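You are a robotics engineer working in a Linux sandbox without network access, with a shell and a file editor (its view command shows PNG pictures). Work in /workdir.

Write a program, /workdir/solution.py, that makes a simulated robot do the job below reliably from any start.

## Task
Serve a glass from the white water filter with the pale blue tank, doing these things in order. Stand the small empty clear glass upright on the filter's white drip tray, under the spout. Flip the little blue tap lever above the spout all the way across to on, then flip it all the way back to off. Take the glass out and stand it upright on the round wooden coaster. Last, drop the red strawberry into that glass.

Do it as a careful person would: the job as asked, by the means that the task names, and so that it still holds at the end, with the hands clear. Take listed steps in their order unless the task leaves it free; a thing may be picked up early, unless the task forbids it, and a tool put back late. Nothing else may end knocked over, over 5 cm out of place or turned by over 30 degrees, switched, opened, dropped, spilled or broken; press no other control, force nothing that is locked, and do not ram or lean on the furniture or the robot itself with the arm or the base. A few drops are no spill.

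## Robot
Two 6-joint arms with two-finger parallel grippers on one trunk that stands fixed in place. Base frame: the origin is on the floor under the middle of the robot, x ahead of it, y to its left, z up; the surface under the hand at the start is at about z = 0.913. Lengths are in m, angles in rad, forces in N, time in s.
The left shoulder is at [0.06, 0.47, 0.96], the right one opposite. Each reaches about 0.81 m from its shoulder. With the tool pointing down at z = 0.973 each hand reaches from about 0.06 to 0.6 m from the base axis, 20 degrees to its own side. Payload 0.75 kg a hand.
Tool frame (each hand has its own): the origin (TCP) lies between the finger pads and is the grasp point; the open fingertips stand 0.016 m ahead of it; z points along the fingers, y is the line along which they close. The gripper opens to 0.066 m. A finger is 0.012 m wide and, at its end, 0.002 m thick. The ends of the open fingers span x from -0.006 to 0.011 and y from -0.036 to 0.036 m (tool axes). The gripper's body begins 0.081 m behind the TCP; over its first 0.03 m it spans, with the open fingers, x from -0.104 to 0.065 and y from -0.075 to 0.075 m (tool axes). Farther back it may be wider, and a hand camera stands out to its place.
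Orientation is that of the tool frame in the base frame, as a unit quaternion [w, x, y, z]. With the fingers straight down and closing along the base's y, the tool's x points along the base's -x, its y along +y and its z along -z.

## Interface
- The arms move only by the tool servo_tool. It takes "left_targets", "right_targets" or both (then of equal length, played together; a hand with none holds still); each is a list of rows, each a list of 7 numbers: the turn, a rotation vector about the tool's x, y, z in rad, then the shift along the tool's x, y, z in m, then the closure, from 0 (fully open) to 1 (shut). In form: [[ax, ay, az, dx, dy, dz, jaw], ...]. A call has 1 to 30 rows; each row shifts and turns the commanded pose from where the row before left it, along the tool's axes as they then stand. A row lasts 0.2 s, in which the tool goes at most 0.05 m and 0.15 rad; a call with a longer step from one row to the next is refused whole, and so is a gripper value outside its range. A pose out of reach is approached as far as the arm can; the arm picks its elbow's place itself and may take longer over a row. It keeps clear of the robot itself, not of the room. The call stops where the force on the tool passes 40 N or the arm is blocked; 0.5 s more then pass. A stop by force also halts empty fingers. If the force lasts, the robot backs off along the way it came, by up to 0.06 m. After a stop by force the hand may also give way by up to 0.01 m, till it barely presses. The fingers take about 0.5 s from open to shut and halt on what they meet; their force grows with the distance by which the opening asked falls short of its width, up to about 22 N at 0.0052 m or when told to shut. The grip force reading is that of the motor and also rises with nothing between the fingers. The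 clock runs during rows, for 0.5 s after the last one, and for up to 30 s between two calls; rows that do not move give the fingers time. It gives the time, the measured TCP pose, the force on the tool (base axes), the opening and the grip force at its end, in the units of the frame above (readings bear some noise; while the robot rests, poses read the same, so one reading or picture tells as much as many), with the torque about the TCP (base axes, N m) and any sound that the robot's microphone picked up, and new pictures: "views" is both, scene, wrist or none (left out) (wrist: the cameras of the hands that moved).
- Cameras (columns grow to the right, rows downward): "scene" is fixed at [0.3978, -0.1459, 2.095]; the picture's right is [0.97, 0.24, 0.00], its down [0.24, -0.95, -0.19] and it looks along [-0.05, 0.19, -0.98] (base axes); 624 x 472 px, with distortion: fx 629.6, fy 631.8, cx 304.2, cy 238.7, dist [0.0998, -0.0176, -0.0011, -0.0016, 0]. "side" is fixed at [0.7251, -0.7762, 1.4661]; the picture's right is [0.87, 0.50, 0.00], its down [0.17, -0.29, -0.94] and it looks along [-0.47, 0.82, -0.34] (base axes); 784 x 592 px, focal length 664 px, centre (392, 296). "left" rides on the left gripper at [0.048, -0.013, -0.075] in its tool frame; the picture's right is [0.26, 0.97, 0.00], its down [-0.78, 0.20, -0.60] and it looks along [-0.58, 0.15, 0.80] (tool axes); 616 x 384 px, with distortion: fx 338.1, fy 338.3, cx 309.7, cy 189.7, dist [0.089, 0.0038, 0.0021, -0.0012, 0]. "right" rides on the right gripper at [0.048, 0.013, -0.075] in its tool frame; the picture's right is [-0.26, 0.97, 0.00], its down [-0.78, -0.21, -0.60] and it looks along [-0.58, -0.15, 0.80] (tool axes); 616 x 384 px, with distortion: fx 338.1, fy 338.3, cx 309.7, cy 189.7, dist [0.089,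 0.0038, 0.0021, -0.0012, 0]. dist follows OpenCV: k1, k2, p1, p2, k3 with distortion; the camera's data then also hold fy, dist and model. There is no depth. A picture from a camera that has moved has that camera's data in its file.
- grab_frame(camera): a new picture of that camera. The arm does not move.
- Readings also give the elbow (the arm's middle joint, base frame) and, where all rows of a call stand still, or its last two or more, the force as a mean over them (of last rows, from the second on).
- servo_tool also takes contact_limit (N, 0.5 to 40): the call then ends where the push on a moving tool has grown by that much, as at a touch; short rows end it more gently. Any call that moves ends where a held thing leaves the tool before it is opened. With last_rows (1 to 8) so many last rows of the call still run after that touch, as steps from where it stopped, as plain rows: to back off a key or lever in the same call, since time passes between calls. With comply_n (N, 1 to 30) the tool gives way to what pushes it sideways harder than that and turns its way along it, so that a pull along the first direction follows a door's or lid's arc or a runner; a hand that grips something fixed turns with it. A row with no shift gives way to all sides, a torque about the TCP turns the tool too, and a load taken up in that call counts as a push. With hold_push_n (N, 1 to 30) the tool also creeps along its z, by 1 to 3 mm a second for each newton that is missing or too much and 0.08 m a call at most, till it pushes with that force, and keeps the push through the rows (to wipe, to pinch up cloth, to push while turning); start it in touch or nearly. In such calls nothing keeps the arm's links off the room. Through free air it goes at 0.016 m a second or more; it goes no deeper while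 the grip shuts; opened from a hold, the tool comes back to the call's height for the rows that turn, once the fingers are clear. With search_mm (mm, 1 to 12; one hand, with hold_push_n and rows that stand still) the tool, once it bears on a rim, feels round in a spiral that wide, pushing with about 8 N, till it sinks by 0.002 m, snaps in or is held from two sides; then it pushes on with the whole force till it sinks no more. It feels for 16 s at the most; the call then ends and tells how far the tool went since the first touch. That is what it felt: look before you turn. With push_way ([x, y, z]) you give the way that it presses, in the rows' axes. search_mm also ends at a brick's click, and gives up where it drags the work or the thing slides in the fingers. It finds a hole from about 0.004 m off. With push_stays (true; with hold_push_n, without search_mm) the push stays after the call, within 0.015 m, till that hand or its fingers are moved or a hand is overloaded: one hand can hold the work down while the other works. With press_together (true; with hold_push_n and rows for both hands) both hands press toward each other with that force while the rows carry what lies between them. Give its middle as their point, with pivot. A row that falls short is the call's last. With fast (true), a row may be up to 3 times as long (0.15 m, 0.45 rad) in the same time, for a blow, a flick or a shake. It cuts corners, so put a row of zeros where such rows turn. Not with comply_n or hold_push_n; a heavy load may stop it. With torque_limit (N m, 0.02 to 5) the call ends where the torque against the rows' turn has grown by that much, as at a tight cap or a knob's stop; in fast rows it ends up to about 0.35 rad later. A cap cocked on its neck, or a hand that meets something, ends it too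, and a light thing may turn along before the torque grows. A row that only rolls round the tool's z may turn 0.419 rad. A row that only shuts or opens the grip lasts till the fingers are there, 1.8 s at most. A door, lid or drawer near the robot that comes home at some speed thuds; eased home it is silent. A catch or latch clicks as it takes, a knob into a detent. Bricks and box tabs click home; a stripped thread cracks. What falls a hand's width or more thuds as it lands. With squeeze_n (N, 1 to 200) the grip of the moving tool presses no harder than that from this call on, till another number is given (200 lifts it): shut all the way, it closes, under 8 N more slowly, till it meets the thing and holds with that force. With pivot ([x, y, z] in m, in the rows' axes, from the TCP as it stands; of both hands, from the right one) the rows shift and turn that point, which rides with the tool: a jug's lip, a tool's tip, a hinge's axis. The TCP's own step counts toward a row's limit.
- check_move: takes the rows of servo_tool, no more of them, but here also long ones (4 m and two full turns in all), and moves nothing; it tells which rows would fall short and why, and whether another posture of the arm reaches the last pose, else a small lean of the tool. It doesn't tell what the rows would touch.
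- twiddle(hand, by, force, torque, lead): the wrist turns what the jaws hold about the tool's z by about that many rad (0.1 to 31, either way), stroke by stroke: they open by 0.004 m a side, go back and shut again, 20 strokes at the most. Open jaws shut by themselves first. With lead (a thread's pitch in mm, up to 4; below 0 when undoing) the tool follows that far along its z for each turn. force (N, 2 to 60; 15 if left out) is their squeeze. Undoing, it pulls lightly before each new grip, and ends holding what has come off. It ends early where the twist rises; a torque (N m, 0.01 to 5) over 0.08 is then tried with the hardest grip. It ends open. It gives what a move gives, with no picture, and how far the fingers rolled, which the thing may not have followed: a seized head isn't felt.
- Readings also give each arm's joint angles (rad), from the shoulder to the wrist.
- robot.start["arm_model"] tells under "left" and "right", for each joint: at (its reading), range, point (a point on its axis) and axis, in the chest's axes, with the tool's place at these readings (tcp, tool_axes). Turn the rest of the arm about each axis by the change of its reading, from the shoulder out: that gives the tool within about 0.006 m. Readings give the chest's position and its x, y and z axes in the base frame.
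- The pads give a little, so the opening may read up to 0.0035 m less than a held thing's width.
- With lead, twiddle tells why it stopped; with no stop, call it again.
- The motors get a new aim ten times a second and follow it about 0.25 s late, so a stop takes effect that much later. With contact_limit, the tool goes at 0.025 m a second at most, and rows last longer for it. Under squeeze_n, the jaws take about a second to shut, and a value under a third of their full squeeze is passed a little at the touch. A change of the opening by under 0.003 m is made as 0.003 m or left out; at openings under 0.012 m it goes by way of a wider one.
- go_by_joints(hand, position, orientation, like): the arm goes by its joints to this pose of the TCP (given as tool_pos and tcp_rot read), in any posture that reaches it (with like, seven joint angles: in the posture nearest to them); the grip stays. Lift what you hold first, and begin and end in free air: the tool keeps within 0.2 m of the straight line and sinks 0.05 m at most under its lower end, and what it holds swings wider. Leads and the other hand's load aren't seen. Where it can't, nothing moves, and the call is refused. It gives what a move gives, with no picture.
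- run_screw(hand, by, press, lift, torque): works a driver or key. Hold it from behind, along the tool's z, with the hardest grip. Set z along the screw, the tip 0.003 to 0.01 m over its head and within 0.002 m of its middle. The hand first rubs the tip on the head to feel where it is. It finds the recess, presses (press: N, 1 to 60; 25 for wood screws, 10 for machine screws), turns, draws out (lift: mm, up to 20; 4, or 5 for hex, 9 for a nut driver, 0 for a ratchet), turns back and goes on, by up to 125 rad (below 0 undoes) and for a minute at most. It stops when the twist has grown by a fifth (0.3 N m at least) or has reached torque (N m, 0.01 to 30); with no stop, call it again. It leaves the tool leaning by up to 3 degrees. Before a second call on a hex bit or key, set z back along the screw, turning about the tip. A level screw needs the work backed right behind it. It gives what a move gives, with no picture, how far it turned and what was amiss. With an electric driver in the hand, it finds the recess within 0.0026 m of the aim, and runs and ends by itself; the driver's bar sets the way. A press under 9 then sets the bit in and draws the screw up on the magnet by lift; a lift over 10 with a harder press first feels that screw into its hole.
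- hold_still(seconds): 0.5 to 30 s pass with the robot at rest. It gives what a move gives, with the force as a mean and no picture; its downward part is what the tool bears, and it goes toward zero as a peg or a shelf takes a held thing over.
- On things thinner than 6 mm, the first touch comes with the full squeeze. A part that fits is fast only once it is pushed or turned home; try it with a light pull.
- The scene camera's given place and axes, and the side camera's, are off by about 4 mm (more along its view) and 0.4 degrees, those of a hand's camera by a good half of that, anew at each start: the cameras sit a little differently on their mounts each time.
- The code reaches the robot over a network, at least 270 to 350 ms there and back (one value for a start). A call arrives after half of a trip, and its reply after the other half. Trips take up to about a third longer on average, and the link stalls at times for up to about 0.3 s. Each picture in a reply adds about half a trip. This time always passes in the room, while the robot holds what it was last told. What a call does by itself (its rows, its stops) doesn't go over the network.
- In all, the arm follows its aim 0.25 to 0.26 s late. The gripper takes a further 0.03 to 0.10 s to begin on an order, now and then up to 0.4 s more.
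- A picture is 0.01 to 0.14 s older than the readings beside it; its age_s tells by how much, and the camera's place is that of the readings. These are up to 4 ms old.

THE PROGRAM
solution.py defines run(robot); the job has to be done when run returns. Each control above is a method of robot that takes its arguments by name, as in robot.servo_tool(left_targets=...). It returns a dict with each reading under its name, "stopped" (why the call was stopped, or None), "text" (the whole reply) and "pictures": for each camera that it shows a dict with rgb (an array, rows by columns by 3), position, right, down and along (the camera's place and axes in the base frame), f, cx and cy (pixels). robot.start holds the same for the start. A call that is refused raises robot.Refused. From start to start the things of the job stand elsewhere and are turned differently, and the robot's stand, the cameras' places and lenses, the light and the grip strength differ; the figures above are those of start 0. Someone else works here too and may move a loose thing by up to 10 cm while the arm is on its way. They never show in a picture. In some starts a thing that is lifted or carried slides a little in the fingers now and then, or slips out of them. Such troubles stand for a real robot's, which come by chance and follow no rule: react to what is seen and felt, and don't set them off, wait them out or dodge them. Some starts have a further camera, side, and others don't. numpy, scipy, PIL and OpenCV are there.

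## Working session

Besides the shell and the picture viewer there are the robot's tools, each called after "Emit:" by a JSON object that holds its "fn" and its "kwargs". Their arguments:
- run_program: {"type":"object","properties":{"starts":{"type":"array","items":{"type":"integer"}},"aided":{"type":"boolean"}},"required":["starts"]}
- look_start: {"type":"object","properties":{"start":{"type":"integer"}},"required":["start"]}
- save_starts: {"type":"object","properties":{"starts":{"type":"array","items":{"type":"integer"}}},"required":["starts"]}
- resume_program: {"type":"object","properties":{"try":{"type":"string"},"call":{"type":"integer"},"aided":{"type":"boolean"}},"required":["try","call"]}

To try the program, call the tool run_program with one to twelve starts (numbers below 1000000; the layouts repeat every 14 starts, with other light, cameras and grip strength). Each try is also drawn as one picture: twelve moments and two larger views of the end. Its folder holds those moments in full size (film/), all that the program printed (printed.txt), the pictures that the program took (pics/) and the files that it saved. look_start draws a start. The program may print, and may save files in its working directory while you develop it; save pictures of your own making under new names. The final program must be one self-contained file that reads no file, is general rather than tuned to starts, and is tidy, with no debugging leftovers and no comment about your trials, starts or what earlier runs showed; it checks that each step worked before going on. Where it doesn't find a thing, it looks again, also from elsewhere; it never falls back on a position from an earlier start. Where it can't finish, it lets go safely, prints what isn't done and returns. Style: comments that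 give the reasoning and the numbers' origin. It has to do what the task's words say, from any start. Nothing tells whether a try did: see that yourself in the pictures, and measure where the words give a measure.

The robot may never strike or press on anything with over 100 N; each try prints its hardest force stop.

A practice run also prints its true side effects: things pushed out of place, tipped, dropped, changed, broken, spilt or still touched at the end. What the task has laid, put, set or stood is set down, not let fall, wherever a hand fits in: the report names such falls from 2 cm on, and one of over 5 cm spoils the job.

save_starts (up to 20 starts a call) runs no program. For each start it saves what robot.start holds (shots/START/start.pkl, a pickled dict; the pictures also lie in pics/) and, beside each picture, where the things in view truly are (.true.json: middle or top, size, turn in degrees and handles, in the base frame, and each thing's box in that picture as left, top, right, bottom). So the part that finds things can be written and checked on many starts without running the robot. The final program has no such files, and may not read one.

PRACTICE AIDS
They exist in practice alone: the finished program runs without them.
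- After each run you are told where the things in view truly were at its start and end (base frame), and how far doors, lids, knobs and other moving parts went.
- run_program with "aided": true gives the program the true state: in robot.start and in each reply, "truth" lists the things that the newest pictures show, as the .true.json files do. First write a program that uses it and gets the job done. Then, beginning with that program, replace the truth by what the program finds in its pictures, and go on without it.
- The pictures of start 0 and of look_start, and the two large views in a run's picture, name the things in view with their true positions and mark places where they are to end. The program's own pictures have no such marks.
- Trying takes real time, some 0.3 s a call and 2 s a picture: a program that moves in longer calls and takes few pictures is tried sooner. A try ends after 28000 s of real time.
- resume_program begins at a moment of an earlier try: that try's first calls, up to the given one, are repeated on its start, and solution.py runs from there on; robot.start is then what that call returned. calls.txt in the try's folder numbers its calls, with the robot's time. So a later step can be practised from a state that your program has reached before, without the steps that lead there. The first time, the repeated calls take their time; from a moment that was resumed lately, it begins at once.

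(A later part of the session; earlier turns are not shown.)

```bash
cd /workdir && cat src/e_arm.py src/f_plan.py
```

```text
# ---------------------------------------------------------------------------------- the arms

# Link sizes as robot.start["arm_model"] gives them; the upper arm leans forward at angle zero.
UPPER_ARM, UPPER_LEAN, FOREARM, WRIST_TO_TCP = 0.3058, 0.1962, 0.300, 0.1997

# Straight edges of the open finger on the tool's +y side, as pairs of ends in the tool frame.
FINGER_EDGES = np.array([
    [[9.9, 35.6, 10.4], [17.0, 49.3, -23.3]], [[8.9, 31.9, 12.8], [0.7, 31.6, 12.3]],
    [[0.5, 30.9, 7.3], [-32.5, 47.7, -29.7]], [[4.8, 34.1, -9.7], [11.7, 37.9, -45.6]],
    [[2.0, 34.2, -8.7], [-9.1, 37.1, -39.6]], [[10.4, 33.0, 7.8], [19.0, 37.7, -37.0]]]) / 1000
MIRROR = np.array([1, -1, 1])
OPEN_WIDTH = 0.066


def aim(yaw, dip):
    """Tool axes with the fingers towards `yaw`, `dip` below level, and the camera on top."""
    return rot_z(yaw) @ rot_y(np.pi / 2 + dip) @ rot_z(np.pi)


class Arm:
    """Kinematics of one arm, with joint angles signed as those of the right one."""

    def __init__(self, side, start):
        model = start["arm_model"][side]
        self.side = side
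        self.shoulder = np.array(start["chest position"]) + model["point"][1]
        self.signs = np.array([-1, 1, 1, -1, 1, -1]) if side == "left" else np.ones(6)
        self.limits = np.delete(np.array(model["range"]), 2, axis=0)

    def elbow(self, joints):
        return self.shoulder + (rot_z(joints[0]) @ rot_y(joints[1] + UPPER_LEAN))[:, 2] * UPPER_ARM

    def pose(self, joints):
        forearm = rot_z(joints[0]) @ rot_y(joints[1] + joints[2])
        axes = forearm @ rot_z(joints[3]) @ rot_y(joints[4]) @ rot_z(joints[5])
        return axes, self.elbow(joints) + forearm[:, 2] * FOREARM + axes[:, 2] * WRIST_TO_TCP

    def joints(self, axes, position):
        """Angles with the elbow up and the wrist bent forward, for one pose or an array of them.

        A pose out of reach gives the stretched arm."""
        x, y, z = np.moveaxis(position - axes[..., 2] * WRIST_TO_TCP - self.shoulder, -1, 0)
        span = np.minimum(np.sqrt(x * x + y * y + z * z), UPPER_ARM + FOREARM - 1e-6)
        waist, slope = np.arctan2(y, x), np.arctan2(np.hypot(x, y), z)
        upper = slope - np.arccos((UPPER_ARM ** 2 + span ** 2 - FOREARM ** 2) / (2 * UPPER_ARM * span))
        fore = slope + np.arccos((FOREARM ** 2 + span ** 2 - UPPER_ARM ** 2) / (2 * FOREARM * span))
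        forearm = Rotation.from_euler("ZY", np.stack([waist, fore], -1)).as_matrix()
        m = np.swapaxes(forearm, -1, -2) @ axes
        return np.stack([waist, upper - UPPER_LEAN, fore - upper + UPPER_LEAN,
                         np.arctan2(m[..., 1, 2], m[..., 0, 2]), np.arccos(np.clip(m[..., 2, 2], -1, 1)),
                         np.arctan2(m[..., 2, 1], -m[..., 2, 0])], -1)

    def strain(self, joints):
        """A cost for awkward postures; infinite for those that are not to be used.

        With the elbow nearly straight, the joints' friction alone reads as almost the 40 N that
        stop a move.  With the wrist nearly straight, its two rolls race."""
        room = np.minimum(joints - self.limits[:, 0], self.limits[:, 1] - joints).min(-1)
        elbow, wrist = joints[..., 2], joints[..., 4]
        cost = (4 * ramp(elbow, 62 * DEG, 40 * DEG) ** 2 + 2 * ramp(wrist, 35 * DEG, 12 * DEG) ** 2
                + 2 * ramp(room, 30 * DEG, 8 * DEG) ** 2 + 2 * ramp(elbow, 135 * DEG, 155 * DEG) ** 2)
        unfit = (room < 8 * DEG) | (elbow < 40 * DEG) | (elbow > 155 * DEG) | (wrist < 12 * DEG)
        return np.where(unfit, np.inf, cost)

    def lag(self, joints):
        """Reading minus command of each joint while it turns the minus way and the plus way.

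        Shoulder and elbow lag only while they lift, the shoulder more the farther out it holds
        the arm; the others lag a little both ways."""
        out = apart(self.pose(joints)[1], self.shoulder)
        return np.array([[0.15, 0.3 + 3.4 * out, 1.1, 0.2, 0.2, 0.2],
                         [-0.15, 0.05, -0.1, -0.2, -0.2, -0.2]]) * DEG


def between(a, b, step=0.012, angle=0.05):
    """Evenly spaced poses from a (left out) to b."""
    swing = turn_vector(b[0] @ a[0].T)
    count = int(max(np.linalg.norm(b[1] - a[1]) / step, np.linalg.norm(swing) / angle) + 1)
    return [(turn(swing * t) @ a[0], a[1] + (b[1] - a[1]) * t)
            for t in np.arange(1, count + 1) / count]


def camera_error(view):
    """Shift and turn of a wrist camera on its mount, from where its picture shows the open fingers.

    `view` is placed in the tool frame.  The mount can be off by more than the room beside the glass."""
    grey = np.log(blur(np.float32(view.rgb), 1.0) + 10).mean(2)
    slope = np.dstack([cv2.Sobel(grey, -1, 1, 0), cv2.Sobel(grey, -1, 0, 1)]) / 8
    edges = np.concatenate([FINGER_EDGES, FINGER_EDGES * MIRROR])
    points = np.linspace(edges[:, 0], edges[:, 1], 24, axis=1)
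    ends = view.pixels(edges)
    normals = (ends[:, 1] - ends[:, 0])[:, ::-1] * (1, -1)
    normals /= np.linalg.norm(normals, axis=1, keepdims=True)

    # Roughly: the shift, out to five times its usual size, at which most edges show.
    shifts = np.mgrid[-10:10.1, -8:8.1:0.8, -10:10.1].reshape(3, -1).T / 1000
    found = view.sample(blur(slope, 1.2), points[:, ::2].reshape(-1, 3) - shifts[:, None])
    contrast = np.einsum("seki,ei->se", found.reshape(len(shifts), len(edges), 12, 2), normals) / 12
    error = np.r_[shifts[np.tanh(abs(contrast) / 0.02).sum(1).argmax()], 0, 0, 0]

    # Finely: where the edges truly lie in the picture, in three stretches each.
    position, axes = view.position, view.axes
    view.position = position + error[:3]
    offsets, owners, pixels = np.arange(-4, 4.1, 0.5), [], []
    for edge, line in enumerate(view.pixels(points)):
        for stretch in np.split(line, 3):
            uv = np.float32(stretch[:, None] + offsets[:, None] * normals[edge])
            across = cv2.remap(slope, uv[..., 0], uv[..., 1], cv2.INTER_LINEAR) @ normals[edge]
            strength = abs(across.mean(0))
            k = strength.argmax()
            if 0 < k < len(offsets) - 1 and strength[k] > 0.012:
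                owners.append(edge)
                pixels.append(stretch[4] + normals[edge] * (offsets[k] + vertex(*strength[k - 1:k + 2]) / 2))
    view.position = position
    if len(pixels) < 18:
        return None
    rays = view.rays(pixels)

    def misfit(e):
        planes = np.cross(*np.moveaxis(edges[owners] - position - e[:3], 1, 0))
        off = (planes * (rays @ turn(e[3:]).T)).sum(1) / np.linalg.norm(planes, axis=1)
        return np.r_[off * view.lens[0, 0] / 0.5, e[:3] / 0.003, e[3:] / 0.003]

    fit = least_squares(misfit, error, loss="soft_l1", x_scale=0.002)
    return (turn(fit.x[3:]) @ axes, position + fit.x[:3]) if np.median(abs(fit.fun)) < 1.5 else None


class Hand(Arm):
    """An arm as it is driven: poses given to it and told by it are true ones, in the map's frame."""

    def __init__(self, robot, side):
        super().__init__(side, robot.start)
        self.robot, self.reply = robot, robot.start
        self.command = self.read_pose()
        self.home = self.read_joints()
        self.jaw = 0.0
        self.lag_bias = np.zeros((2, 6))
        self.error = np.zeros(6)  # true minus read: the turn about the tool's axes, then the shift
        self.error_known_at = None  # the joint angles at the last match with the map
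        self.mount = None
        self.calibrate(robot.start["pictures"][side])

    def read_pose(self):
        w, x, y, z = self.reply[self.side + "_tcp_rot"]
        return Rotation.from_quat([x, y, z, w]).as_matrix(), np.array(self.reply[self.side + "_tool_pos"])

    def read_joints(self):
        return np.delete(self.reply[self.side + "_joint angles"], 2) * self.signs

    def width(self):
        return self.reply[self.side + "_width"]

    def true_pose(self, error=None):
        error = self.error if error is None else error
        axes, position = self.read_pose()
        return axes @ turn(error[:3]), position + error[3:]

    def calibrate(self, picture):
        view = View(picture)
        axes, position = self.read_pose()
        view.axes, view.position = axes.T @ view.axes, axes.T @ (view.position - position)
        measured = camera_error(view)
        self.calibrated = measured is not None
        self.mount = measured or (view.axes, view.position)

    # ------------------------------------------------------------------------------ moving

    def joints_for(self, axes, position):
        """The joint readings at which the hand truly has this pose."""
        return self.joints(axes @ turn(self.error[:3]).T, position - self.error[3:])

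    def check_stop(self):
        if self.reply["stopped"]:
            self.command = self.read_pose()
            raise Trouble(self.reply["stopped"])

    def swing(self, joints):
        """Go to a posture by the joints; for long ways and big turns of the wrist, in free air."""
        axes, position = self.pose(joints)
        x, y, z, w = Rotation.from_matrix(axes).as_quat()
        try:
            self.reply = self.robot.go_by_joints(
                hand=self.side, position=position.tolist(), orientation=[w, x, y, z],
                like=np.insert(joints * self.signs, 2, 0).tolist())
        except self.robot.Refused as refusal:
            raise Trouble(str(refusal)) from refusal
        self.command, self.error_known_at = (axes, position), None
        self.check_stop()

    def commands_along(self, poses):
        """Commands that take the true hand through the poses, the joints' lag allowed for."""
        joints = self.read_joints()
        lag = joints - self.joints(*self.command)
        turned, way, commands = np.zeros(6), np.zeros(6), []
        for pose in poses:
            target = self.joints_for(*pose)
            step, joints = target - joints, target
            turned = np.where(step * way < 0, 0, turned) + abs(step)
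            way = np.where(step == 0, way, np.sign(step))
            minus, plus = self.lag(joints) + self.lag_bias
            # A joint that is to stay within a fifth of a degree is left stuck where it is.
            lag += ramp(turned, 0.05 * DEG, 0.2 * DEG) * (np.where(way > 0, plus, minus) - lag)
            commands.append(self.pose(joints - lag))
        return commands, way * (turned > 0.6 * DEG)

    def send(self, commands, look, **options):
        """Play commanded poses, one a row."""
        rows = []
        for command in commands:
            for axes, position in between(self.command, command, 0.045, 0.14):
                before, origin = self.command
                rows.append([*turn_vector(before.T @ axes).tolist(),
                             *(before.T @ (position - origin)).tolist(), self.jaw])
                self.command = axes, position
        for first in range(0, len(rows), 30):
            views = "wrist" if look and first + 30 >= len(rows) else "none"
            self.reply = self.robot.servo_tool(**{self.side + "_targets": rows[first:first + 30]},
                                               views=views, **options)
            self.check_stop()

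    def move(self, *poses, step=0.012, look=True, in_air=True):
        """Move along straight lines through true poses, `step` a row."""
        stations = [self.true_pose(), *poses]
        path = [p for a, b in zip(stations, stations[1:]) for p in between(a, b, step, 5 * step)]
        commands, ways = self.commands_along(path)
        self.send(commands, look)
        if in_air:  # joints that have just been turning show their lag under the present load
            joints = self.read_joints()
            extra = joints - self.joints(*self.command) - self.lag(joints)
            self.lag_bias += 0.5 * np.array([ways < 0, ways > 0]) * (
                np.clip(extra, -DEG, DEG) - self.lag_bias)

    def set_fingers(self, width, squeeze=200, look=False):
        """Open or close to this width, pressing with `squeeze` newtons at most (200: no limit)."""
        self.jaw = float(1 - width / OPEN_WIDTH)
        self.send([self.command], look, squeeze_n=squeeze)

    # ------------------------------------------------------------------------------ seeing

    def place_camera(self, view, error):
        axes, position = self.true_pose(error)
        view.axes, view.position = axes @ self.mount[0], position + axes @ self.mount[1]

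    def finger_outlines(self):
        """Corner points of each finger and of the carriage that it sits on, in the tool frame."""
        finger = [[11, 32, 15], [11, 37, 15], [-2, 31, 15], [-3, 36, 14], [19, 37, -40],
                  [19, 52, -26], [-36, 48, -32], [-30, 40, -45], [-20, 66, -30]]
        carriage = [[17, 42, -28], [17, 110, -30], [-40, 110, -30], [-40, 46, -36], [20, 42, -50]]
        shift = np.array([0, (self.width() - OPEN_WIDTH) / 2, 0])
        return [(np.array(part) / 1000 + shift) * side
                for part in (finger, carriage) for side in (1, MIRROR)]

    def look(self, counter, outlines=()):
        """The newest wrist picture, truly placed; `outlines` are things that hide the counter."""
        picture = self.reply["pictures"].pop(self.side, None)
        picture = picture or self.robot.grab_frame(camera=self.side)["pictures"][self.side]
        if not self.calibrated and self.jaw == 0:
            self.calibrate(picture)
        view = View(picture)
        view.axes, view.position = self.mount
        for outline in self.finger_outlines():
            view.hide(outline, 3)
        joints = self.read_joints()
        near = self.error_known_at is not None and abs(joints - self.error_known_at).max() < 0.6
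        error = self.match(view, counter, outlines, wide=False) if near else None
        error = self.match(view, counter, outlines, wide=True) if error is None else error
        view.matched = error is not None
        if view.matched:
            self.error, self.error_known_at = error, joints
        self.place_camera(view, self.error)
        return view

    def match(self, view, counter, outlines, wide):
        """The reading's error at which the picture lies on the map, or None if it won't.

        A wide search allows for the whole error of the readings; a narrow one for its change in a
        move, and stays under half a tile so that it cannot slip to the next one."""
        error, fingers = self.error, view.free
        doubt = np.repeat([5 * DEG, 0.015] if wide else [1.2 * DEG, 0.004], 3)
        for slack, half in ((24, 17), (5, 12), (3, 12)) if wide else ((5, 11), (3, 11)):
            self.place_camera(view, error)
            view.free = fingers.copy()
            for outline in outlines:
                view.hide(outline, 4)
            pairs = counter.matches(view, slack, half)
            view.free = fingers
            if len(pairs) >= 10 and slack > 5:
                agree = cv2.findHomography(pairs[:, :2], pairs[:, 2:], cv2.RANSAC, 0.003)[1]
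                pairs = pairs[agree.ravel() > 0]
            if len(pairs) < 10:
                return None
            pixels = view.pixels(np.c_[pairs[:, :2], np.full(len(pairs), COUNTER_Z)])

            def misfit(e):
                self.place_camera(view, e)
                off = (view.on_level(pixels, COUNTER_Z)[:, :2] - pairs[:, 2:]).ravel() / 0.001
                # Patches overlap about ninefold, so each counts a third as much as it seems to.
                return np.r_[np.sign(off) * np.sqrt(np.log1p(off ** 2)) / 2, (e - self.error) / doubt]

            error = least_squares(misfit, error, x_scale=doubt).x
            self.place_camera(view, error)
            good = np.linalg.norm(view.on_level(pixels, COUNTER_Z)[:, :2] - pairs[:, 2:], axis=1) < 0.0013
        trusted = good.sum() >= (25 if wide else 12) and good.mean() > 0.5
        plausible = np.linalg.norm(error[:3]) < 14 * DEG and np.linalg.norm(error[3:]) < 0.055
        return error if trusted and plausible else None


# ---------------------------------------------------------------------------------- planning

def hand_balls(side, width):
    """Balls that fill the hand, as rows of x, y, z and radius in the tool frame; fingertips first."""
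    finger = np.array([[3, 3, 9, 7], [2, 8, -10, 12], [11, 13, -35, 12], [-15, 16, -35, 13],
                       [13, 22, -62, 18], [-20, 22, -62, 18]]) / 1000 + (0, width / 2, 0, 0)
    fingers = np.stack([finger, finger * (1, -1, 1, 1)], 1).reshape(-1, 4)
    rail = [[x, y, -102, 24] for x in (-14, 8) for y in (-54, 0, 54)]
    camera = [[53, -14 if side == "left" else 14, -82, 12]]
    housing = [[-88, y, -117, 26] for y in (-10, 10)] + [[-55, 0, -118, 18]]
    wrist = [[0, 0, -150, 36], [0, 0, -200, 36]]
    return np.vstack([fingers, np.array(rail + camera + housing + wrist) / 1000])


def box_gap(points, low, high):
    out = np.maximum(np.array(low) - points, points - np.array(high))
    return np.linalg.norm(np.maximum(out, 0), axis=-1) + np.minimum(out.max(-1), 0)


def cylinder_gap(points, foot, radius, height):
    out = np.stack([np.linalg.norm(points[..., :2] - foot[:2], axis=-1) - radius,
                    points[..., 2] - foot[2] - height], -1)
    return np.linalg.norm(np.maximum(out, 0), axis=-1) + np.minimum(out.max(-1), 0)


class Thing:
    """A loose, round thing.  `foot` is the middle of its underside, or None while it is lost."""

    def __init__(self, name, radius, height, shape=cylinder, colour=None):
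        self.name, self.radius, self.height = name, radius, height
        self.shape, self.colour = shape, colour
        self.foot = None
        self.not_at = []  # places where a wrist camera has looked for it in vain

    def lose(self):
        self.not_at.append(self.foot)
        self.foot = None

    def outline(self, foot=None):
        return self.shape(self.foot if foot is None else foot, self.radius, self.height)

    def balls(self):
        """Balls that about fill it, with its foot as the origin."""
        small = 0.012
        centres = [ring(6) * (self.radius - small) + UP * z for z in (small, self.height - small)]
        return np.c_[np.vstack(centres), np.full(12, small)]


class Grip:
    """A way of holding a thing.  Its stations are the place of the thing's foot and the hand's yaw."""

    def __init__(self, hand, thing, dip, offset, opening):
        """`offset` leads from the TCP to the foot: ahead, to the left and up."""
        self.hand, self.thing, self.dip, self.opening = hand, thing, dip, opening
        self.offset = np.array(offset, float)

    def pose(self, station, back=0.0):
        """The hand's pose at a station, or `back` before it on the way in.

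        The way in is steeper than the fingers, which keeps the thing in the camera's view."""
        yaw, slope = station[3], self.dip + 15 * DEG
        away = back * np.array([-np.cos(slope), 0, np.sin(slope)])
        return aim(yaw, self.dip), station[:3] + rot_z(yaw) @ (away - self.offset)

    def station(self):
        """The station at which the hand truly is."""
        axes, position = self.hand.true_pose()
        yaw = np.arctan2(axes[0, 1], -axes[1, 1])
        return np.r_[position + axes @ aim(0, self.dip).T @ self.offset, yaw]

    def holds_at(self, foot):
        """Take note of where the thing truly sits in the hand."""
        axes, position = self.hand.true_pose()
        self.offset = aim(0, self.dip) @ axes.T @ (foot - position)

    def load(self):
        balls = self.thing.balls()
        return np.c_[(balls[:, :3] + self.offset) @ aim(0, self.dip), balls[:, 3]]


class Room:
    """What is known to stand on the counter, and how near a hand would come to it."""

    CLUTTER_TOP = COUNTER_Z + 0.19  # heights are not seen from above: take that of a tall jug
    WAY_IN = 0.13  # a hand is steered by its camera from this far before a thing

    def __init__(self):
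        self.filter = self.counter = None
        self.glass = Thing("glass", GLASS_R, GLASS_H)
        self.coaster = Thing("coaster", COASTER_R, COASTER_Z - COUNTER_Z, colour=woodiness)
        self.berry = Thing("strawberry", BERRY_R, BERRY_H, ellipsoid, redness)

    def things(self, but=None):
        return [t for t in (self.glass, self.coaster, self.berry) if t.foot is not None and t.name != but]

    def outlines(self):
        tank = self.filter.to_room(cylinder(TANK_FOOT, TANK_R, TANK_H))
        return [tank, *map(self.filter.corners, FILTER_BOXES), *(t.outline() for t in self.things())]

    def tray_gap(self, points):
        """How far points lie beside the filter's foot, as seen from above."""
        low, high = FILTER_BOXES["tray"]
        return box_gap(self.filter.to_own(points)[..., :2], low[:2], high[:2])

    def support(self, points):
        """The height of what a thing would stand on at these points."""
        level = np.where(self.tray_gap(points) < 0, TRAY_Z, COUNTER_Z)
        if self.coaster.foot is None:
            return level
        on_coaster = np.linalg.norm((points - self.coaster.foot)[..., :2], axis=-1) < COASTER_R
        return np.where(on_coaster, COASTER_Z, level)

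    def free_spots(self):
        """Places on the bare counter, within reach of both hands, where a thing may be put by."""
        spots = np.mgrid[0.33:0.52:0.035, -0.21:0.22:0.035, COUNTER_Z:COUNTER_Z + 1].reshape(3, -1).T
        gaps = [self.tray_gap(spots)] + [self.counter.grid.value(gap, spots) - 0.015
                                         for gap in (self.counter.clutter_gap, self.counter.edge_gap)]
        gaps += [cylinder_gap(spots, t.foot, t.radius, t.height) for t in self.things("glass")]
        return list(spots[np.min(gaps, axis=0) > GLASS_R + 0.02])

    # ------------------------------------------------------------------------------ costs

    def crowding(self, poses, balls, but=None, low_balls=0, margin=0.0):
        """Cost of each pose for coming near things; infinite where a ball would touch one.

        The first `low_balls` are meant to come close to what they are over."""
        axes, positions = poses
        centres, radii = positions[:, None] + np.einsum("nij,bj->nbi", axes, balls[:, :3]), balls[:, 3]
        own = self.filter.to_own(centres)
        gaps = [(box_gap(own, *box), 0.022, part == "tray")
                for part, box in FILTER_BOXES.items() if part != but]
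        gaps += [(cylinder_gap(centres, t.foot, t.radius, t.height), 0.03, t is self.coaster)
                 for t in self.things(but)]
        gaps += [(cylinder_gap(own, TANK_FOOT, TANK_R, TANK_H), 0.022, False),
                 (centres[..., 2] - COUNTER_Z, 0.025, True)]
        cost = 0
        for gap, wanted, flat in gaps:
            gap = (gap - radii)[:, low_balls if flat else 0:].min(1)
            cost = cost + np.where(gap < 0.003, np.inf, 3 * ramp(gap, wanted + margin, 0) ** 2)
        # The clutter's outlines are too wide rather than too narrow, so they only cost.
        beside = self.counter.grid.value(self.counter.clutter_gap, centres)
        gap = (np.hypot(beside, np.maximum(centres[..., 2] - self.CLUTTER_TOP, 0)) - radii).min(1)
        return cost + 12 * ramp(gap, 0.04 + margin, -0.03) ** 2

    def costs(self, grip, poses, loaded=False):
        """Cost of each pose, and the side of its stop that the wrist's roll is on there."""
        poses = tuple(np.array(part) for part in zip(*poses))
        load = grip.load() if loaded else np.zeros((0, 4))
        balls = np.vstack([load, hand_balls(grip.hand.side, grip.opening)])
        joints = grip.hand.joints_for(*poses)
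        return (grip.hand.strain(joints) + self.crowding(poses, balls, grip.thing.name, len(load) + 4),
                np.sign(joints[:, 5]))

    def ways_in(self, grip, foot, yaws=np.arange(-100, 101, 10) * DEG):
        """The yaws from which the grip can be brought to a place, as (cost, yaw, side), best first."""
        backs = 0, 0.03, 0.07, self.WAY_IN
        poses = [grip.pose(np.r_[foot, yaw], back) for yaw in yaws for back in backs]
        costs, sides = (a.reshape(len(yaws), -1) for a in self.costs(grip, poses))
        costs = np.where(np.ptp(sides, axis=1) == 0, costs.max(1), np.inf)
        return sorted(way for way in zip(costs, yaws, sides[:, 0]) if way[0] < np.inf)

    def route(self, grip, start, end):
        """The cheapest way to carry between stations, straight or by a corner: (cost, stations)."""
        rises = (0, 0.03, 0.06) if abs(end[2] - start[2]) > 0.03 else (0,)
        best = np.inf, None
        for shift in itertools.product((0, -0.05, -0.1, -0.16, 0.05, 0.1), (0, -0.07, 0.07), rises, [0]):
            corners = np.array([start, (start + end) / 2 + shift, end])
            lengths = np.linalg.norm(np.diff(corners, axis=0) * (1, 1, 1, 0.15), axis=1)
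            if 3 * lengths.sum() >= best[0]:
                continue
            path = np.vstack([np.linspace(a, b, int(length / 0.012) + 2)[1:]
                              for a, b, length in zip(corners, corners[1:], lengths)])
            costs, sides = self.costs(grip, [grip.pose(station) for station in path], True)
            cost = 3 * lengths.sum() + costs.max() / 2 + costs.mean()
            if cost < best[0] and np.ptp(sides) == 0:
                best = cost, path
        return best

    def passage(self, hand, start, end):
        """Postures to swing through to the posture `end`, the shoulder drawn back as need be."""
        options = []
        for lift in np.array([0, 15, 30, 45]) * DEG:
            back = np.array([0, -lift, 0, 0, 0, 0])
            corners = [start, start + back, end + back, end] if lift else [start, end]
            # Legs are kept short so that the robot has no room to choose a way of its own.
            path = [q for a, b in zip(corners, corners[1:])
                    for q in np.linspace(a, b, int(abs(b - a).max() / 1.1) + 2)[1:]]
            poses = [hand.pose(q) for a, b in zip(corners, corners[1:]) for q in np.linspace(a, b, 25)]
            costs = self.crowding(tuple(np.array(part) for part in zip(*poses)),
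                                  hand_balls(hand.side, OPEN_WIDTH), margin=0.04)
            options.append((np.minimum(costs, 50).max() + np.minimum(costs, 50).mean() + 2 * lift, path))
        return min(options, key=lambda option: option[0])[1]


def pairings(here, there):
    """Pairs of ways in that the wrist can join without passing its stop, as (cost, yaw, yaw)."""
    return sorted((cost_a + cost_b + 0.2 * abs(yaw_a - yaw_b), yaw_a, yaw_b)
                  for cost_a, yaw_a, side_a in here for cost_b, yaw_b, side_b in there
                  if side_a == side_b)
```

```bash
cd /workdir && sed -n 1,300p src/g_job.py
```

```text
# ---------------------------------------------------------------------------------- the job

GRIP_DEPTH = 0.022  # the fingers hold the glass this far under its rim
CARRY_Z = (TRAY_Z + FILTER_BOXES["nozzle"][0][2] - GLASS_H) / 2  # as clear of tray as of nozzle
LEVER_GAP = 0.020  # the fingers' opening round the lever: room to go in, and little idle travel
BERRY_SQUEEZE = 4  # newtons; soft fruit dents from about 7


class Job:
    def __init__(self, robot):
        self.robot, self.room = robot, Room()
        self.hands = [Hand(robot, side) for side in ("left", "right")]
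        self.grip = None  # the grip with which a hand is at a thing, or holds it
        self.holding = False
        self.flipped_on = False
        self.glass_guesses = []
        self.lever = Thing("lever", 0.005, 0.023)

    # ------------------------------------------------------------------------------ looking

    def picture(self, camera):
        view = View(self.robot.grab_frame(camera=camera)["pictures"][camera])
        for hand in self.hands:
            axes, position = hand.true_pose()
            for *centre, radius in hand_balls(hand.side, hand.width()):
                view.hide(ellipsoid(position + axes @ centre - UP * radius, radius, 2 * radius), 6)
        return view

    def look(self, hand):
        return hand.look(self.room.counter, self.room.outlines())

    def survey(self):
        """Map the counter from above, and find the filter and whatever is lost."""
        room = self.room
        for hand in self.hands:
            self.park(hand)
        view = self.picture("scene")
        others = (self.picture(camera) for camera in self.robot.start["pictures"])
        found = (find_filter(v) for v in itertools.chain([view], others))
        room.filter = next(filter(None, found), room.filter)
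        if room.filter is None:
            raise Trouble("no camera shows the water filter")
        self.glance(view)
        room.counter = Counter(view, room.outlines())
        self.glass_guesses = self.guess_glass(view)
        if room.glass.foot is None and not room.glass.not_at and self.glass_guesses:
            room.glass.foot = self.glass_guesses[0]
            room.counter = Counter(view, room.outlines())

    def glance(self, view):
        """Bring the coaster and the strawberry up to date from the overhead picture."""
        middle = np.array([0.42, 0, COUNTER_Z])
        for thing in (self.room.coaster, self.room.berry):
            places = find_outline(view, thing.colour, thing.outline(middle), middle, 0.55, 0.002, 4)
            ranked = [(score * roundness(view, foot + UP * thing.height / 2, thing.radius)
                       * 0.7 ** sum(apart(foot, place) < 0.02 for place in thing.not_at), *foot)
                      for score, foot in places if foot[0] < 0.75]
            score, *foot = max(ranked, default=(0,))
            # Only a clear sight overrules what is known: an arm or the glass may be over the thing.
            if score > (0.25 if thing.foot is None else 0.45):
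                if thing.foot is None or apart(foot, thing.foot) > 0.012:
                    thing.foot = np.array(foot)

    def guess_glass(self, view):
        """Where the overhead picture shows a rim over bare counter; a wrist camera has to confirm it."""
        room, grid = self.room, work_grid(0.0015)
        points = np.dstack([grid.x, grid.y, np.zeros_like(grid.x)])
        bare = ((grid.x < 0.72) & (room.tray_gap(points) > 0.02)
                & (room.counter.grid.value(room.counter.clutter_gap, points) > 0.02)
                & (room.counter.grid.value(room.counter.edge_gap, points) > 0.025))
        # The thick base shows as a disc that is paler than the counter round it.
        grey = np.log(grid.plan(view, COUNTER_Z + 0.008)[0].min(2) + 10)
        base = ramp(grid.disc_mean(grey, 0, 0.018) - grid.disc_mean(grey, 0.026, 0.042), 0, 0.15)
        scores = (ring_scores(view, grid, COUNTER_Z + GLASS_H) + 0.1 * base) * bare
        return [foot for score, foot in grid.peaks(scores, COUNTER_Z, 3, 0.06) if score > 0.3]

    def spot_glass(self, view, near, reach):
        room, best = self.room, (0, None)
        for part in ("spout", "nozzle"):
            view.hide(room.filter.corners(part), 3)
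        grid = Grid.around(near, reach + 0.035, 0.001)
        support = room.support(np.dstack([grid.x, grid.y, np.zeros_like(grid.x)]))
        within = grid.distance(near) <= reach
        for level in np.unique(support[within]):
            scores = ring_scores(view, grid, level + GLASS_H) * (within & (support == level))
            for score, top in grid.peaks(scores, level + GLASS_H, 2, 0.01):
                edges, middle = fit_rim(view, top, 0)
                if score + edges > best[0]:  # the level is surer than the height from the rim's size
                    best = score + edges, view.on_level(view.pixels(middle), top[2])[0] - UP * GLASS_H
        self._q = best[0]
        return best[1] if best[0] > 0.85 else None

    def spot(self, thing, view, near, reach=0.13):
        """The thing's foot if a wrist picture shows it within `reach`, which allows for a shove."""
        room = self.room
        if thing is room.glass:
            return self.spot_glass(view, near, reach)
        near = at_height(near, COUNTER_Z if thing is room.coaster else room.support(near))
        for reach, step in ((reach, 0.0015), (0.01, 0.0007)):  # the outline depends on the place
            score, near = find_outline(view, thing.colour, thing.outline(near), near, reach, step)[0]
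        if score > (0.45 if thing is room.coaster else 0.62):  # a glass breaks up the coaster's edge
            return near
        if thing is room.berry and room.glass.foot is not None:
            inside = room.glass.foot + UP * 0.008
            score, near = find_outline(view, pinkness, thing.outline(inside), inside, 0.02, 0.001)[0]
            return near if score > 0.45 else None
        return None

    def follow(self, thing, view):
        """Find the thing again in a wrist picture and tell how far it has moved."""
        foot = self.spot(thing, view, thing.foot)
        if foot is None:
            thing.lose()
            raise Trouble(f"the {thing.name} is not where it was")
        before, thing.foot = thing.foot, foot
        return apart(foot, before)

    def follow_tray(self, view):
        """Place the filter by the dark ring round its grille, if the picture shows that."""
        place = self.room.filter
        grid = Grid.around(place.origin, GRILLE_R + 0.025, 0.001)
        scores = ring_scores(view, grid, TRAY_Z, GRILLE_R) * (grid.distance(place.origin) < 0.015)
        score, middle = grid.peaks(scores, 0, 1, 0)[0]
        if score > 0.35:
            place.origin = middle
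        return score > 0.35

    def locate(self, thing):
        """If the thing is lost, look for it: from above, then with a wrist camera place by place."""
        room = self.room
        if thing.foot is not None:
            return
        self.survey()
        places = [*(self.glass_guesses if thing is room.glass else []), *thing.not_at[-1:],
                  self.under_spout(),
                  *((x, y) for x in (0.36, 0.54) for y in (0, -0.18, 0.18, -0.36, 0.36))]
        for place in places:
            if thing.foot is not None:
                return
            place = at_height(place, COUNTER_Z)
            # From 0.2 m the camera takes in a wide patch, and the hand stays above an unseen glass.
            poses = [(grip, grip.pose(np.r_[place, yaw], 0.2))
                     for grip in self.grips(room.glass) for yaw in np.arange(-90, 91, 15) * DEG]
            costs = [room.costs(grip, [pose])[0][0] for grip, pose in poses]
            grip, pose = poses[np.argmin(costs)]
            if min(costs) < 4:
                self.travel(grip.hand, pose)
                thing.foot = self.spot(thing, self.look(grip.hand), place, 0.16)
        if thing.foot is None:
            raise Trouble(f"no camera shows the {thing.name}")

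    # ------------------------------------------------------------------------------ getting about

    def withdraw(self):
        """Back off from the thing that a hand is at, the way it came."""
        grip, self.grip = self.grip, None
        if grip is not None:
            station = grip.station()
            grip.hand.move(grip.pose(station, 0.03), look=False)
            grip.hand.move(grip.pose(station, 0.11), step=0.025)

    def swing(self, hand, joints):
        self.withdraw()
        if abs(joints - hand.read_joints()).max() > 3 * DEG:
            for posture in self.room.passage(hand, hand.read_joints(), joints):
                hand.swing(posture)

    def park(self, hand):
        self.swing(hand, hand.home)

    def travel(self, hand, pose):
        """Bring a hand to a pose in free air, with the other one out of its way."""
        for other in self.hands:
            if other is not hand:
                self.park(other)
        self.swing(hand, hand.joints_for(*pose))

    def come_near(self, grip, yaw, find):
        """Bring a hand to where it sees the thing; `find` tells how far a picture shifts it."""
        hand, thing = grip.hand, grip.thing
        self.travel(hand, grip.pose(np.r_[thing.foot, yaw], self.room.WAY_IN))
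        view = self.look(hand)
        if not view.matched:
            raise Trouble("the wrist picture does not match the counter")
        if find(view) > 0.025 or not self.room.ways_in(grip, thing.foot, [yaw]):
            raise Trouble(f"the {thing.name} is not quite where it was thought to be")
        if abs(hand.width() - grip.opening) > 0.003:
            hand.set_fingers(grip.opening)
        self.grip = grip

    def close_in(self, yaw, find, backs, side_tolerance):
        """Bring the fingers round the thing by way of these distances, looking at each."""
        grip, hand, thing = self.grip, self.grip.hand, self.grip.thing
        for back in backs:
            for _ in range(3):
                hand.move(grip.pose(np.r_[thing.foot, yaw], back))
                if find(self.look(hand)) > 0.01:
                    raise Trouble(f"the {thing.name} has moved")
                goal = grip.pose(np.r_[thing.foot, yaw], back)[1]
                miss = abs((hand.true_pose()[1] - goal) @ rot_z(yaw))
                # Far out there is time to make up for a miss in the next step.
                if (miss < np.array([0.003, side_tolerance, 0.003]) + 0.1 * back).all():
                    break
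            if miss.max() > 0.006 + 0.1 * back:
                raise Trouble(f"the hand does not get to the {thing.name}")

    # ------------------------------------------------------------------------------ carrying

    def grips(self, thing):
        """The ways of holding a thing.  Only flat ones pass under the spout; steep ones reach near."""
        if thing is self.room.glass:
            return [Grip(hand, thing, dip * DEG, (0.004, 0, GRIP_DEPTH - GLASS_H), OPEN_WIDTH)
                    for hand in self.hands for dip in (25, 30, 35, 45)]
        # The fruit's middle goes 6 mm ahead of the TCP, which keeps the fingertips off the counter.
        return [Grip(hand, thing, dip, 0.006 * aim(0, dip)[:, 2] - UP * BERRY_H / 2, 0.052)
                for hand in self.hands for dip in np.array([50, 60, 75]) * DEG]

    def lifted(self, thing, foot, yaw):
        """The station from which a carry starts or at which it ends."""
        if thing is self.room.glass:
            return np.r_[foot[:2], CARRY_Z, yaw]
        return np.r_[foot + UP * 0.035, yaw]

    def plan(self, thing, start, end):
        """The best way for one hand to take a thing from start to end: (cost, grip, yaw, yaw)."""
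        room = self.room
        options = [(*pair, grip) for grip in self.grips(thing)
                   for pair in pairings(room.ways_in(grip, start), room.ways_in(grip, end))[:3]]
        best = np.inf, None, None, None
        for cost, yaw, end_yaw, grip in sorted(options, key=lambda option: option[0])[:10]:
            if cost < best[0]:
                cost += room.route(grip, self.lifted(thing, start, yaw), self.lifted(thing, end, end_yaw))[0]
                if cost < best[0]:
                    best = cost, grip, yaw, end_yaw
        return best

    def relay_spot(self, thing, end):
        """A free spot at which the thing can change hands or grips on its way: (cost, spot)."""
        room, grips = self.room, self.grips(thing)
        ends = [[room.ways_in(grip, place)[:8] for grip in grips] for place in (thing.foot, end)]
        options = []
        for spot in room.free_spots():
            ways = [room.ways_in(grip, spot) for grip in grips]
            options.append((sum(min((pair[0] for a, b in zip(side, ways) for pair in pairings(a, b)[:1]),
                                    default=np.inf) for side in ends)
                            + 3 * (apart(thing.foot, spot) + apart(spot, end)), spot))
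        spots = [spot for cost, spot in sorted(options, key=lambda option: option[0])[:4] if cost < np.inf]
        return min(((self.plan(thing, thing.foot, spot)[0] + self.plan(thing, spot, end)[0], spot)
                    for spot in spots), key=lambda option: option[0], default=(np.inf, None))

    def pick(self, grip, yaw):
        hand, thing = grip.hand, grip.thing
        is_glass = thing is self.room.glass
        backs = (0.095, 0.068, 0.045, 0.028, 0.013, 0) if is_glass else (0.085, 0.05, 0.022, 0)
        find = functools.partial(self.follow, thing)
        self.come_near(grip, yaw, find)
        self.close_in(yaw, find, backs, 0.0015 if is_glass else 0.003)
        grip.holds_at(thing.foot)
        grip.offset[1] = 0  # the fingers centre it
        if is_glass:  # 12 mm under its width gives the full squeeze
            hand.set_fingers(2 * GLASS_R - 0.012, look=True)
        else:
            hand.set_fingers(0, BERRY_SQUEEZE, look=True)
        self.holding = True
        self.check_hold(self.look(hand))

    def still_held(self):
        """Whether the fingers stand as wide as the thing; their pads give by some millimetres."""
        return abs(self.grip.hand.width() + 0.004 - 2 * self.grip.thing.radius) < 0.0055

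    def check_hold(self, view):
        """See that the thing is still in the fingers, and where it sits there."""
        grip, thing = self.grip, self.grip.thing
        if not self.still_held():
            raise Trouble(f"the {thing.name} is not in the fingers")
        thing.foot = grip.station()[:3]
        if thing is self.room.glass:
            for part in ("spout", "nozzle"):
                view.hide(self.room.filter.corners(part), 3)
            edges, middle = fit_rim(view, thing.foot + UP * GLASS_H, 0.016)
            if edges > 0.46:
                thing.foot = middle - UP * GLASS_H
                grip.holds_at(thing.foot)

    def go_with_load(self, stations, **options):
        grip = self.grip
        grip.hand.move(*(grip.pose(station) for station in stations), **options)
        grip.thing.foot = grip.station()[:3]
        view = self.look(grip.hand)
        self.check_hold(view)
        return view

    def carry(self, target, yaw, watch):
        """Take what is held to above `target()` in short legs; `watch` sees each leg's picture."""
        room, grip, thing = self.room, self.grip, self.grip.thing
        for _ in range(4):
            planned, here = target(), grip.station()
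            start = self.lifted(thing, thing.foot, here[3]) if here[2] < CARRY_Z - 0.004 else here
```

```bash
cd /workdir && sed -n 301,600p src/g_job.py
```

```text
            cost, path = room.route(grip, start, self.lifted(thing, planned, yaw))
            for _, other, _ in room.ways_in(grip, planned)[:12] if path is None else []:
                if path is None:
                    yaw, path = other, room.route(grip, start, self.lifted(thing, planned, other))[1]
            if path is None:
                raise Trouble(f"this grip does not get the {thing.name} to its place")
            for leg in [[start]] + np.array_split(path, (len(path) + 3) // 4):
                watch(self.go_with_load(leg, step=0.015))
                if apart(target(), planned) > 0.012:
                    break
            else:
                return yaw
        raise Trouble(f"the place for the {thing.name} keeps moving")

    def set_down(self, place, yaw):
        """Lower the held thing until what is under it stops the hand, and let go."""
        grip, place = self.grip, at_height(place, self.room.support(place))
        for height in (0.005, -0.004, -0.008, -0.012, -0.016):
            self.go_with_load([np.r_[place + UP * height, yaw]], step=0.005, in_air=height > 0)
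            if height < 0 and grip.thing.foot[2] > place[2] + height + 0.0025:
                break
        grip.thing.foot = at_height(grip.thing.foot, place[2])
        self.holding = False
        grip.hand.set_fingers(grip.opening)
        self.withdraw()
        view = self.look(grip.hand)
        self.follow(grip.thing, view)
        return view

    def fetch(self, thing, target, watch):
        """Pick the thing up and bring it over `target()`, by way of a free spot if need be."""
        self.withdraw()
        self.locate(thing)
        self.glance(self.picture("scene"))
        cost, grip, yaw, end_yaw = self.plan(thing, thing.foot, target())
        relay_cost, spot = self.relay_spot(thing, target()) if cost > 5 else (np.inf, None)
        if relay_cost + 2 < cost:
            _, grip, yaw, end_yaw = self.plan(thing, thing.foot, spot)
            self.pick(grip, yaw)
            self.set_down(spot, self.carry(lambda: spot, end_yaw, lambda view: None))
            cost, grip, yaw, end_yaw = self.plan(thing, thing.foot, target())
        if grip is None:
            raise Trouble(f"no hand gets the {thing.name} to its place")
        self.pick(grip, yaw)
        return self.carry(target, end_yaw, watch)

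    def recover(self):
        """After trouble: put down what is held, on a free spot if one can be reached, and back off."""
        grip = self.grip
        if self.holding and self.still_held():
            here = grip.station()
            try:
                spots = [s for s in self.room.free_spots() if self.room.ways_in(grip, s)]
                spot = min(spots, key=lambda s: apart(s, here), default=here[:3])
                self.set_down(spot, self.carry(lambda: spot, here[3], lambda view: None))
            except Trouble:
                if self.holding and self.still_held():
                    self.set_down(grip.station()[:3], grip.station()[3])
        if self.holding:  # it has slipped out: see where it has got to
            self.holding, fell_from, grip.thing.foot = False, grip.thing.foot, None
            grip.hand.set_fingers(grip.opening)
            self.withdraw()
            grip.thing.foot = self.spot(grip.thing, self.look(grip.hand), fell_from)
        self.withdraw()

    # ------------------------------------------------------------------------------ the steps

    def under_spout(self):
        return at_height(self.room.filter.origin, TRAY_Z)

    def glass_is_at(self, place, tolerance):
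        foot = self.room.glass.foot
        return foot is not None and apart(foot, place) < tolerance

    def glass_to_tray(self):
        # The stream is 14 mm across at most and the glass 53 mm inside: 12 mm off leaves room.
        if not self.glass_is_at(self.under_spout(), 0.012):
            seen = []
            yaw = self.fetch(self.room.glass, self.under_spout,
                             lambda view: seen.append(self.follow_tray(view)))
            if not any(seen[-3:]):
                self.recover()
                self.survey()
                raise Trouble("the tray is not where it was")
            self.set_down(self.under_spout(), yaw)
            self.check_under_spout()

    def check_under_spout(self):
        if not self.glass_is_at(self.under_spout(), 0.012):
            raise Trouble("the glass does not stand under the spout")

    def see_lever(self, view, reach=0.018):
        """Which way the lever leans, or None.  Its place also tells the filter's, within `reach`."""
        room, place = self.room, self.room.filter
        # The spout's white top gives the colour of the light.
        top = np.mgrid[-0.01:0.06:0.005, -0.014:0.015:0.007, SPOUT_TOP:SPOUT_TOP + 1].T[0]
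        light = np.percentile(view.sample(view.rgb, place.to_room(top)), 80, axis=(0, 1)) + 20
        # A part of the lever would fit any lean, so all of it has to show.
        fits = {state: find_outline(view, lambda rgb: blueness(rgb * light.mean() / light),
                                    place.lever(state), place.origin, reach, 0.0004, shown=0.95)[0]
                for state in LEVER_LEANS}
        state = max(fits, key=lambda state: fits[state][0])
        score, origin = fits[state]
        if score < 0.65:
            return None
        if self.glass_is_at(place.origin, GRILLE_R):  # it rides along when the filter slides
            room.glass.foot = room.glass.foot + origin - place.origin
        place.origin = origin
        self.lever.foot = place.to_room(LEVER_PIVOT + (0.015 * LEVER_LEANS[state], 0, 0))
        return state

    def follow_lever(self, view):
        before = self.lever.foot
        if self.see_lever(view) is None:
            raise Trouble("the lever is not to be seen")
        return apart(before, self.lever.foot)

    def reach_lever(self):
        """Put the fingers round the lever's top from the side, and give the hand's yaw."""
        room, place = self.room, self.room.filter
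        self.lever.foot = place.to_room(LEVER_PIVOT + (0.005, 0, 0))
        # Nearly square to the lever's way: a slanting finger would slide off it.
        yaws = place.yaw + np.array([-82, -76, -70, 70, 76, 82]) * DEG
        grips = [Grip(hand, self.lever, dip * DEG, (0, 0, -0.019), LEVER_GAP)
                 for hand in self.hands for dip in (25, 30, 35)]
        ways = [(*way, grip) for grip in grips
                for way in room.ways_in(grip, place.to_room(LEVER_PIVOT + (0.013, 0, 0)), yaws)]
        if not ways:
            raise Trouble("no hand gets to the lever")
        _, yaw, _, grip = min(ways, key=lambda way: way[0])

        def follow_both(view):
            moved = self.follow_lever(view)
            if not self.flipped_on:
                self.follow(room.glass, view)
                self.check_under_spout()
            return moved

        self.come_near(grip, yaw, follow_both)
        self.close_in(yaw, follow_both, [0.07], 0.003)
        self.close_in(yaw, self.follow_lever, (0.035, 0.015, 0), 0.003)
        return yaw

    def push_lever(self, yaw, state):
        """Push the lever with the inside of a finger; tell whether it has snapped over to `state`.

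        It snaps once it is past upright.  The soft arm gives by 5 to 15 mm under the lever's force,
        so the finger is aimed that far past the pivot; much more would only shove the filter."""
        grip, hand, place = self.grip, self.grip.hand, self.room.filter
        way = place.axes[:, 0] * np.sign(LEVER_LEANS[state])
        across = heading(yaw + np.pi / 2)
        across *= np.sign(across @ way)
        # Pulling, the arm sinks by some 3 mm.  The roll keeps the finger on the lever's very top.
        rise = UP * (0.003 if state == "on" else 0)
        roll = turn(np.cross(UP, way) * 6 * DEG)
        for past in np.arange(4) * 0.005 + (0.005 if state == "on" else 0.009):
            foot = place.to_room(LEVER_PIVOT) + way * past + across * LEVER_GAP / 2 + rise
            axes, position = grip.pose(np.r_[foot, yaw])
            hand.move((roll @ axes, position), step=0.015, in_air=False)
            # The lever's two ends lie 13 mm apart: a shorter reach cannot take one for the other.
            seen = self.see_lever(self.look(hand), 0.008)
            offset = grip.station()[:3] - self.lever.foot
            if seen is None or abs(offset @ across) > LEVER_GAP / 2 or offset @ heading(yaw) < -0.012:
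                return False  # the finger has slid off
            if seen == state:
                return True
        return False

    def flip_lever(self, yaw, state):
        """Flip the lever, going round it anew if need be; quickly, for the water may be running."""
        grip = self.grip
        for _ in range(3):
            if self.push_lever(yaw, state):
                return
            axes, position = grip.pose(grip.station(), 0.02)
            grip.hand.move((axes, position), grip.pose(np.r_[self.lever.foot, yaw], 0.025), step=0.02)
            seen = self.see_lever(self.look(grip.hand))
            self.close_in(yaw, self.follow_lever, [0], 0.003)
            if seen == state:
                return
        raise Trouble(f"the lever does not go to {state}")

    def work_lever(self):
        if not self.flipped_on:
            self.glass_to_tray()
        yaw = self.reach_lever()
        grip = self.grip
        if not self.flipped_on:
            self.flip_lever(yaw, "on")
            self.flipped_on = True
            # The glass would be full in some 11 s.  A third of that leaves time for a second push.
            grip.hand.reply = self.robot.hold_still(seconds=1.0)
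        self.flip_lever(yaw, "off")
        grip.hand.move(grip.pose(np.r_[self.lever.foot, yaw]), look=False)
        self.withdraw()
        if self.see_lever(self.look(grip.hand)) != "off":
            raise Trouble("the lever is not seen to be off")

    def on_coaster(self):
        return at_height(self.room.coaster.foot, COASTER_Z)

    def watch_coaster(self, view):
        """Follow the coaster while the glass is on its way; near it, it has to show."""
        room = self.room
        foot = self.spot(room.coaster, view, room.coaster.foot)
        if foot is not None:
            room.coaster.foot = foot
        return foot is not None

    def glass_to_coaster(self):
        room = self.room
        self.locate(room.coaster)
        # The coaster's radius is 19 mm more than the glass's.
        if not self.glass_is_at(room.coaster.foot, 0.014):
            seen = []
            yaw = self.fetch(room.glass, self.on_coaster, lambda view: seen.append(self.watch_coaster(view)))
            if not any(seen[-2:]):
                room.coaster.lose()
                raise Trouble("the coaster is not where it was")
            self.watch_coaster(self.set_down(room.coaster.foot, yaw))
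            if not self.glass_is_at(room.coaster.foot, 0.014):
                raise Trouble("the glass does not stand well on the coaster")

    def over_glass(self):
        """Where the strawberry is let go: just in the glass's mouth, the fingertips over its rim."""
        return self.room.glass.foot + UP * (GLASS_H - 0.003)

    def watch_glass(self, view):
        """Follow the glass while the strawberry is on its way; the fruit hides a part of the rim."""
        room = self.room
        view.hide(room.berry.outline(), 6)
        foot = self.spot_glass(view, room.glass.foot, 0.02)
        if foot is not None:
            room.glass.foot = foot
        return foot is not None

    def berry_to_glass(self):
        room = self.room
        self.glass_to_coaster()
        self.locate(room.berry)
        if self.glass_is_at(room.berry.foot, GLASS_R):
            return
        yaw = self.fetch(room.berry, self.over_glass, lambda view: None)
        hand = self.grip.hand
        # From a little short of the glass, its far rim shows beyond the fruit.
        short = self.over_glass() + UP * 0.022 - heading(yaw) * 0.018
        if not self.watch_glass(self.go_with_load([np.r_[short, yaw]])):
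            room.glass.lose()
            raise Trouble("the glass is not where it was")
        for height in (0.012, 0):
            self.watch_glass(self.go_with_load([np.r_[self.over_glass() + UP * height, yaw]]))
        self.holding, room.berry.foot = False, None
        hand.set_fingers(0.042)
        self.withdraw()
        view = self.look(hand)
        self.follow(room.glass, view)
        room.berry.foot = self.spot(room.berry, view, room.glass.foot)
        if room.berry.foot is None or not self.glass_is_at(room.berry.foot, GLASS_R):
            raise Trouble("the strawberry is not seen in the glass")


def run(robot):
    job = Job(robot)
    steps = [("find the things", job.survey),
             ("stand the glass on the tray", job.glass_to_tray),
             ("flip the lever on and off", job.work_lever),
             ("stand the glass on the coaster", job.glass_to_coaster),
             ("drop the strawberry into the glass", job.berry_to_glass)]
    tries = 0
    while steps and tries < 6:
        name, step = steps[0]
        try:
            job.recover()
            step()
            steps, tries = steps[1:], 0
        except Trouble as trouble:
            print(f"Trying to {name}: {trouble}.")
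            tries += 1
    for hand in job.hands:
        try:
            job.recover()
            job.park(hand)
        except Trouble as trouble:
            print(f"Trying to clear the {hand.side} hand: {trouble}.")
    print("Not done: " + "; ".join(name for name, _ in steps) + "." if steps else "Done.")
```

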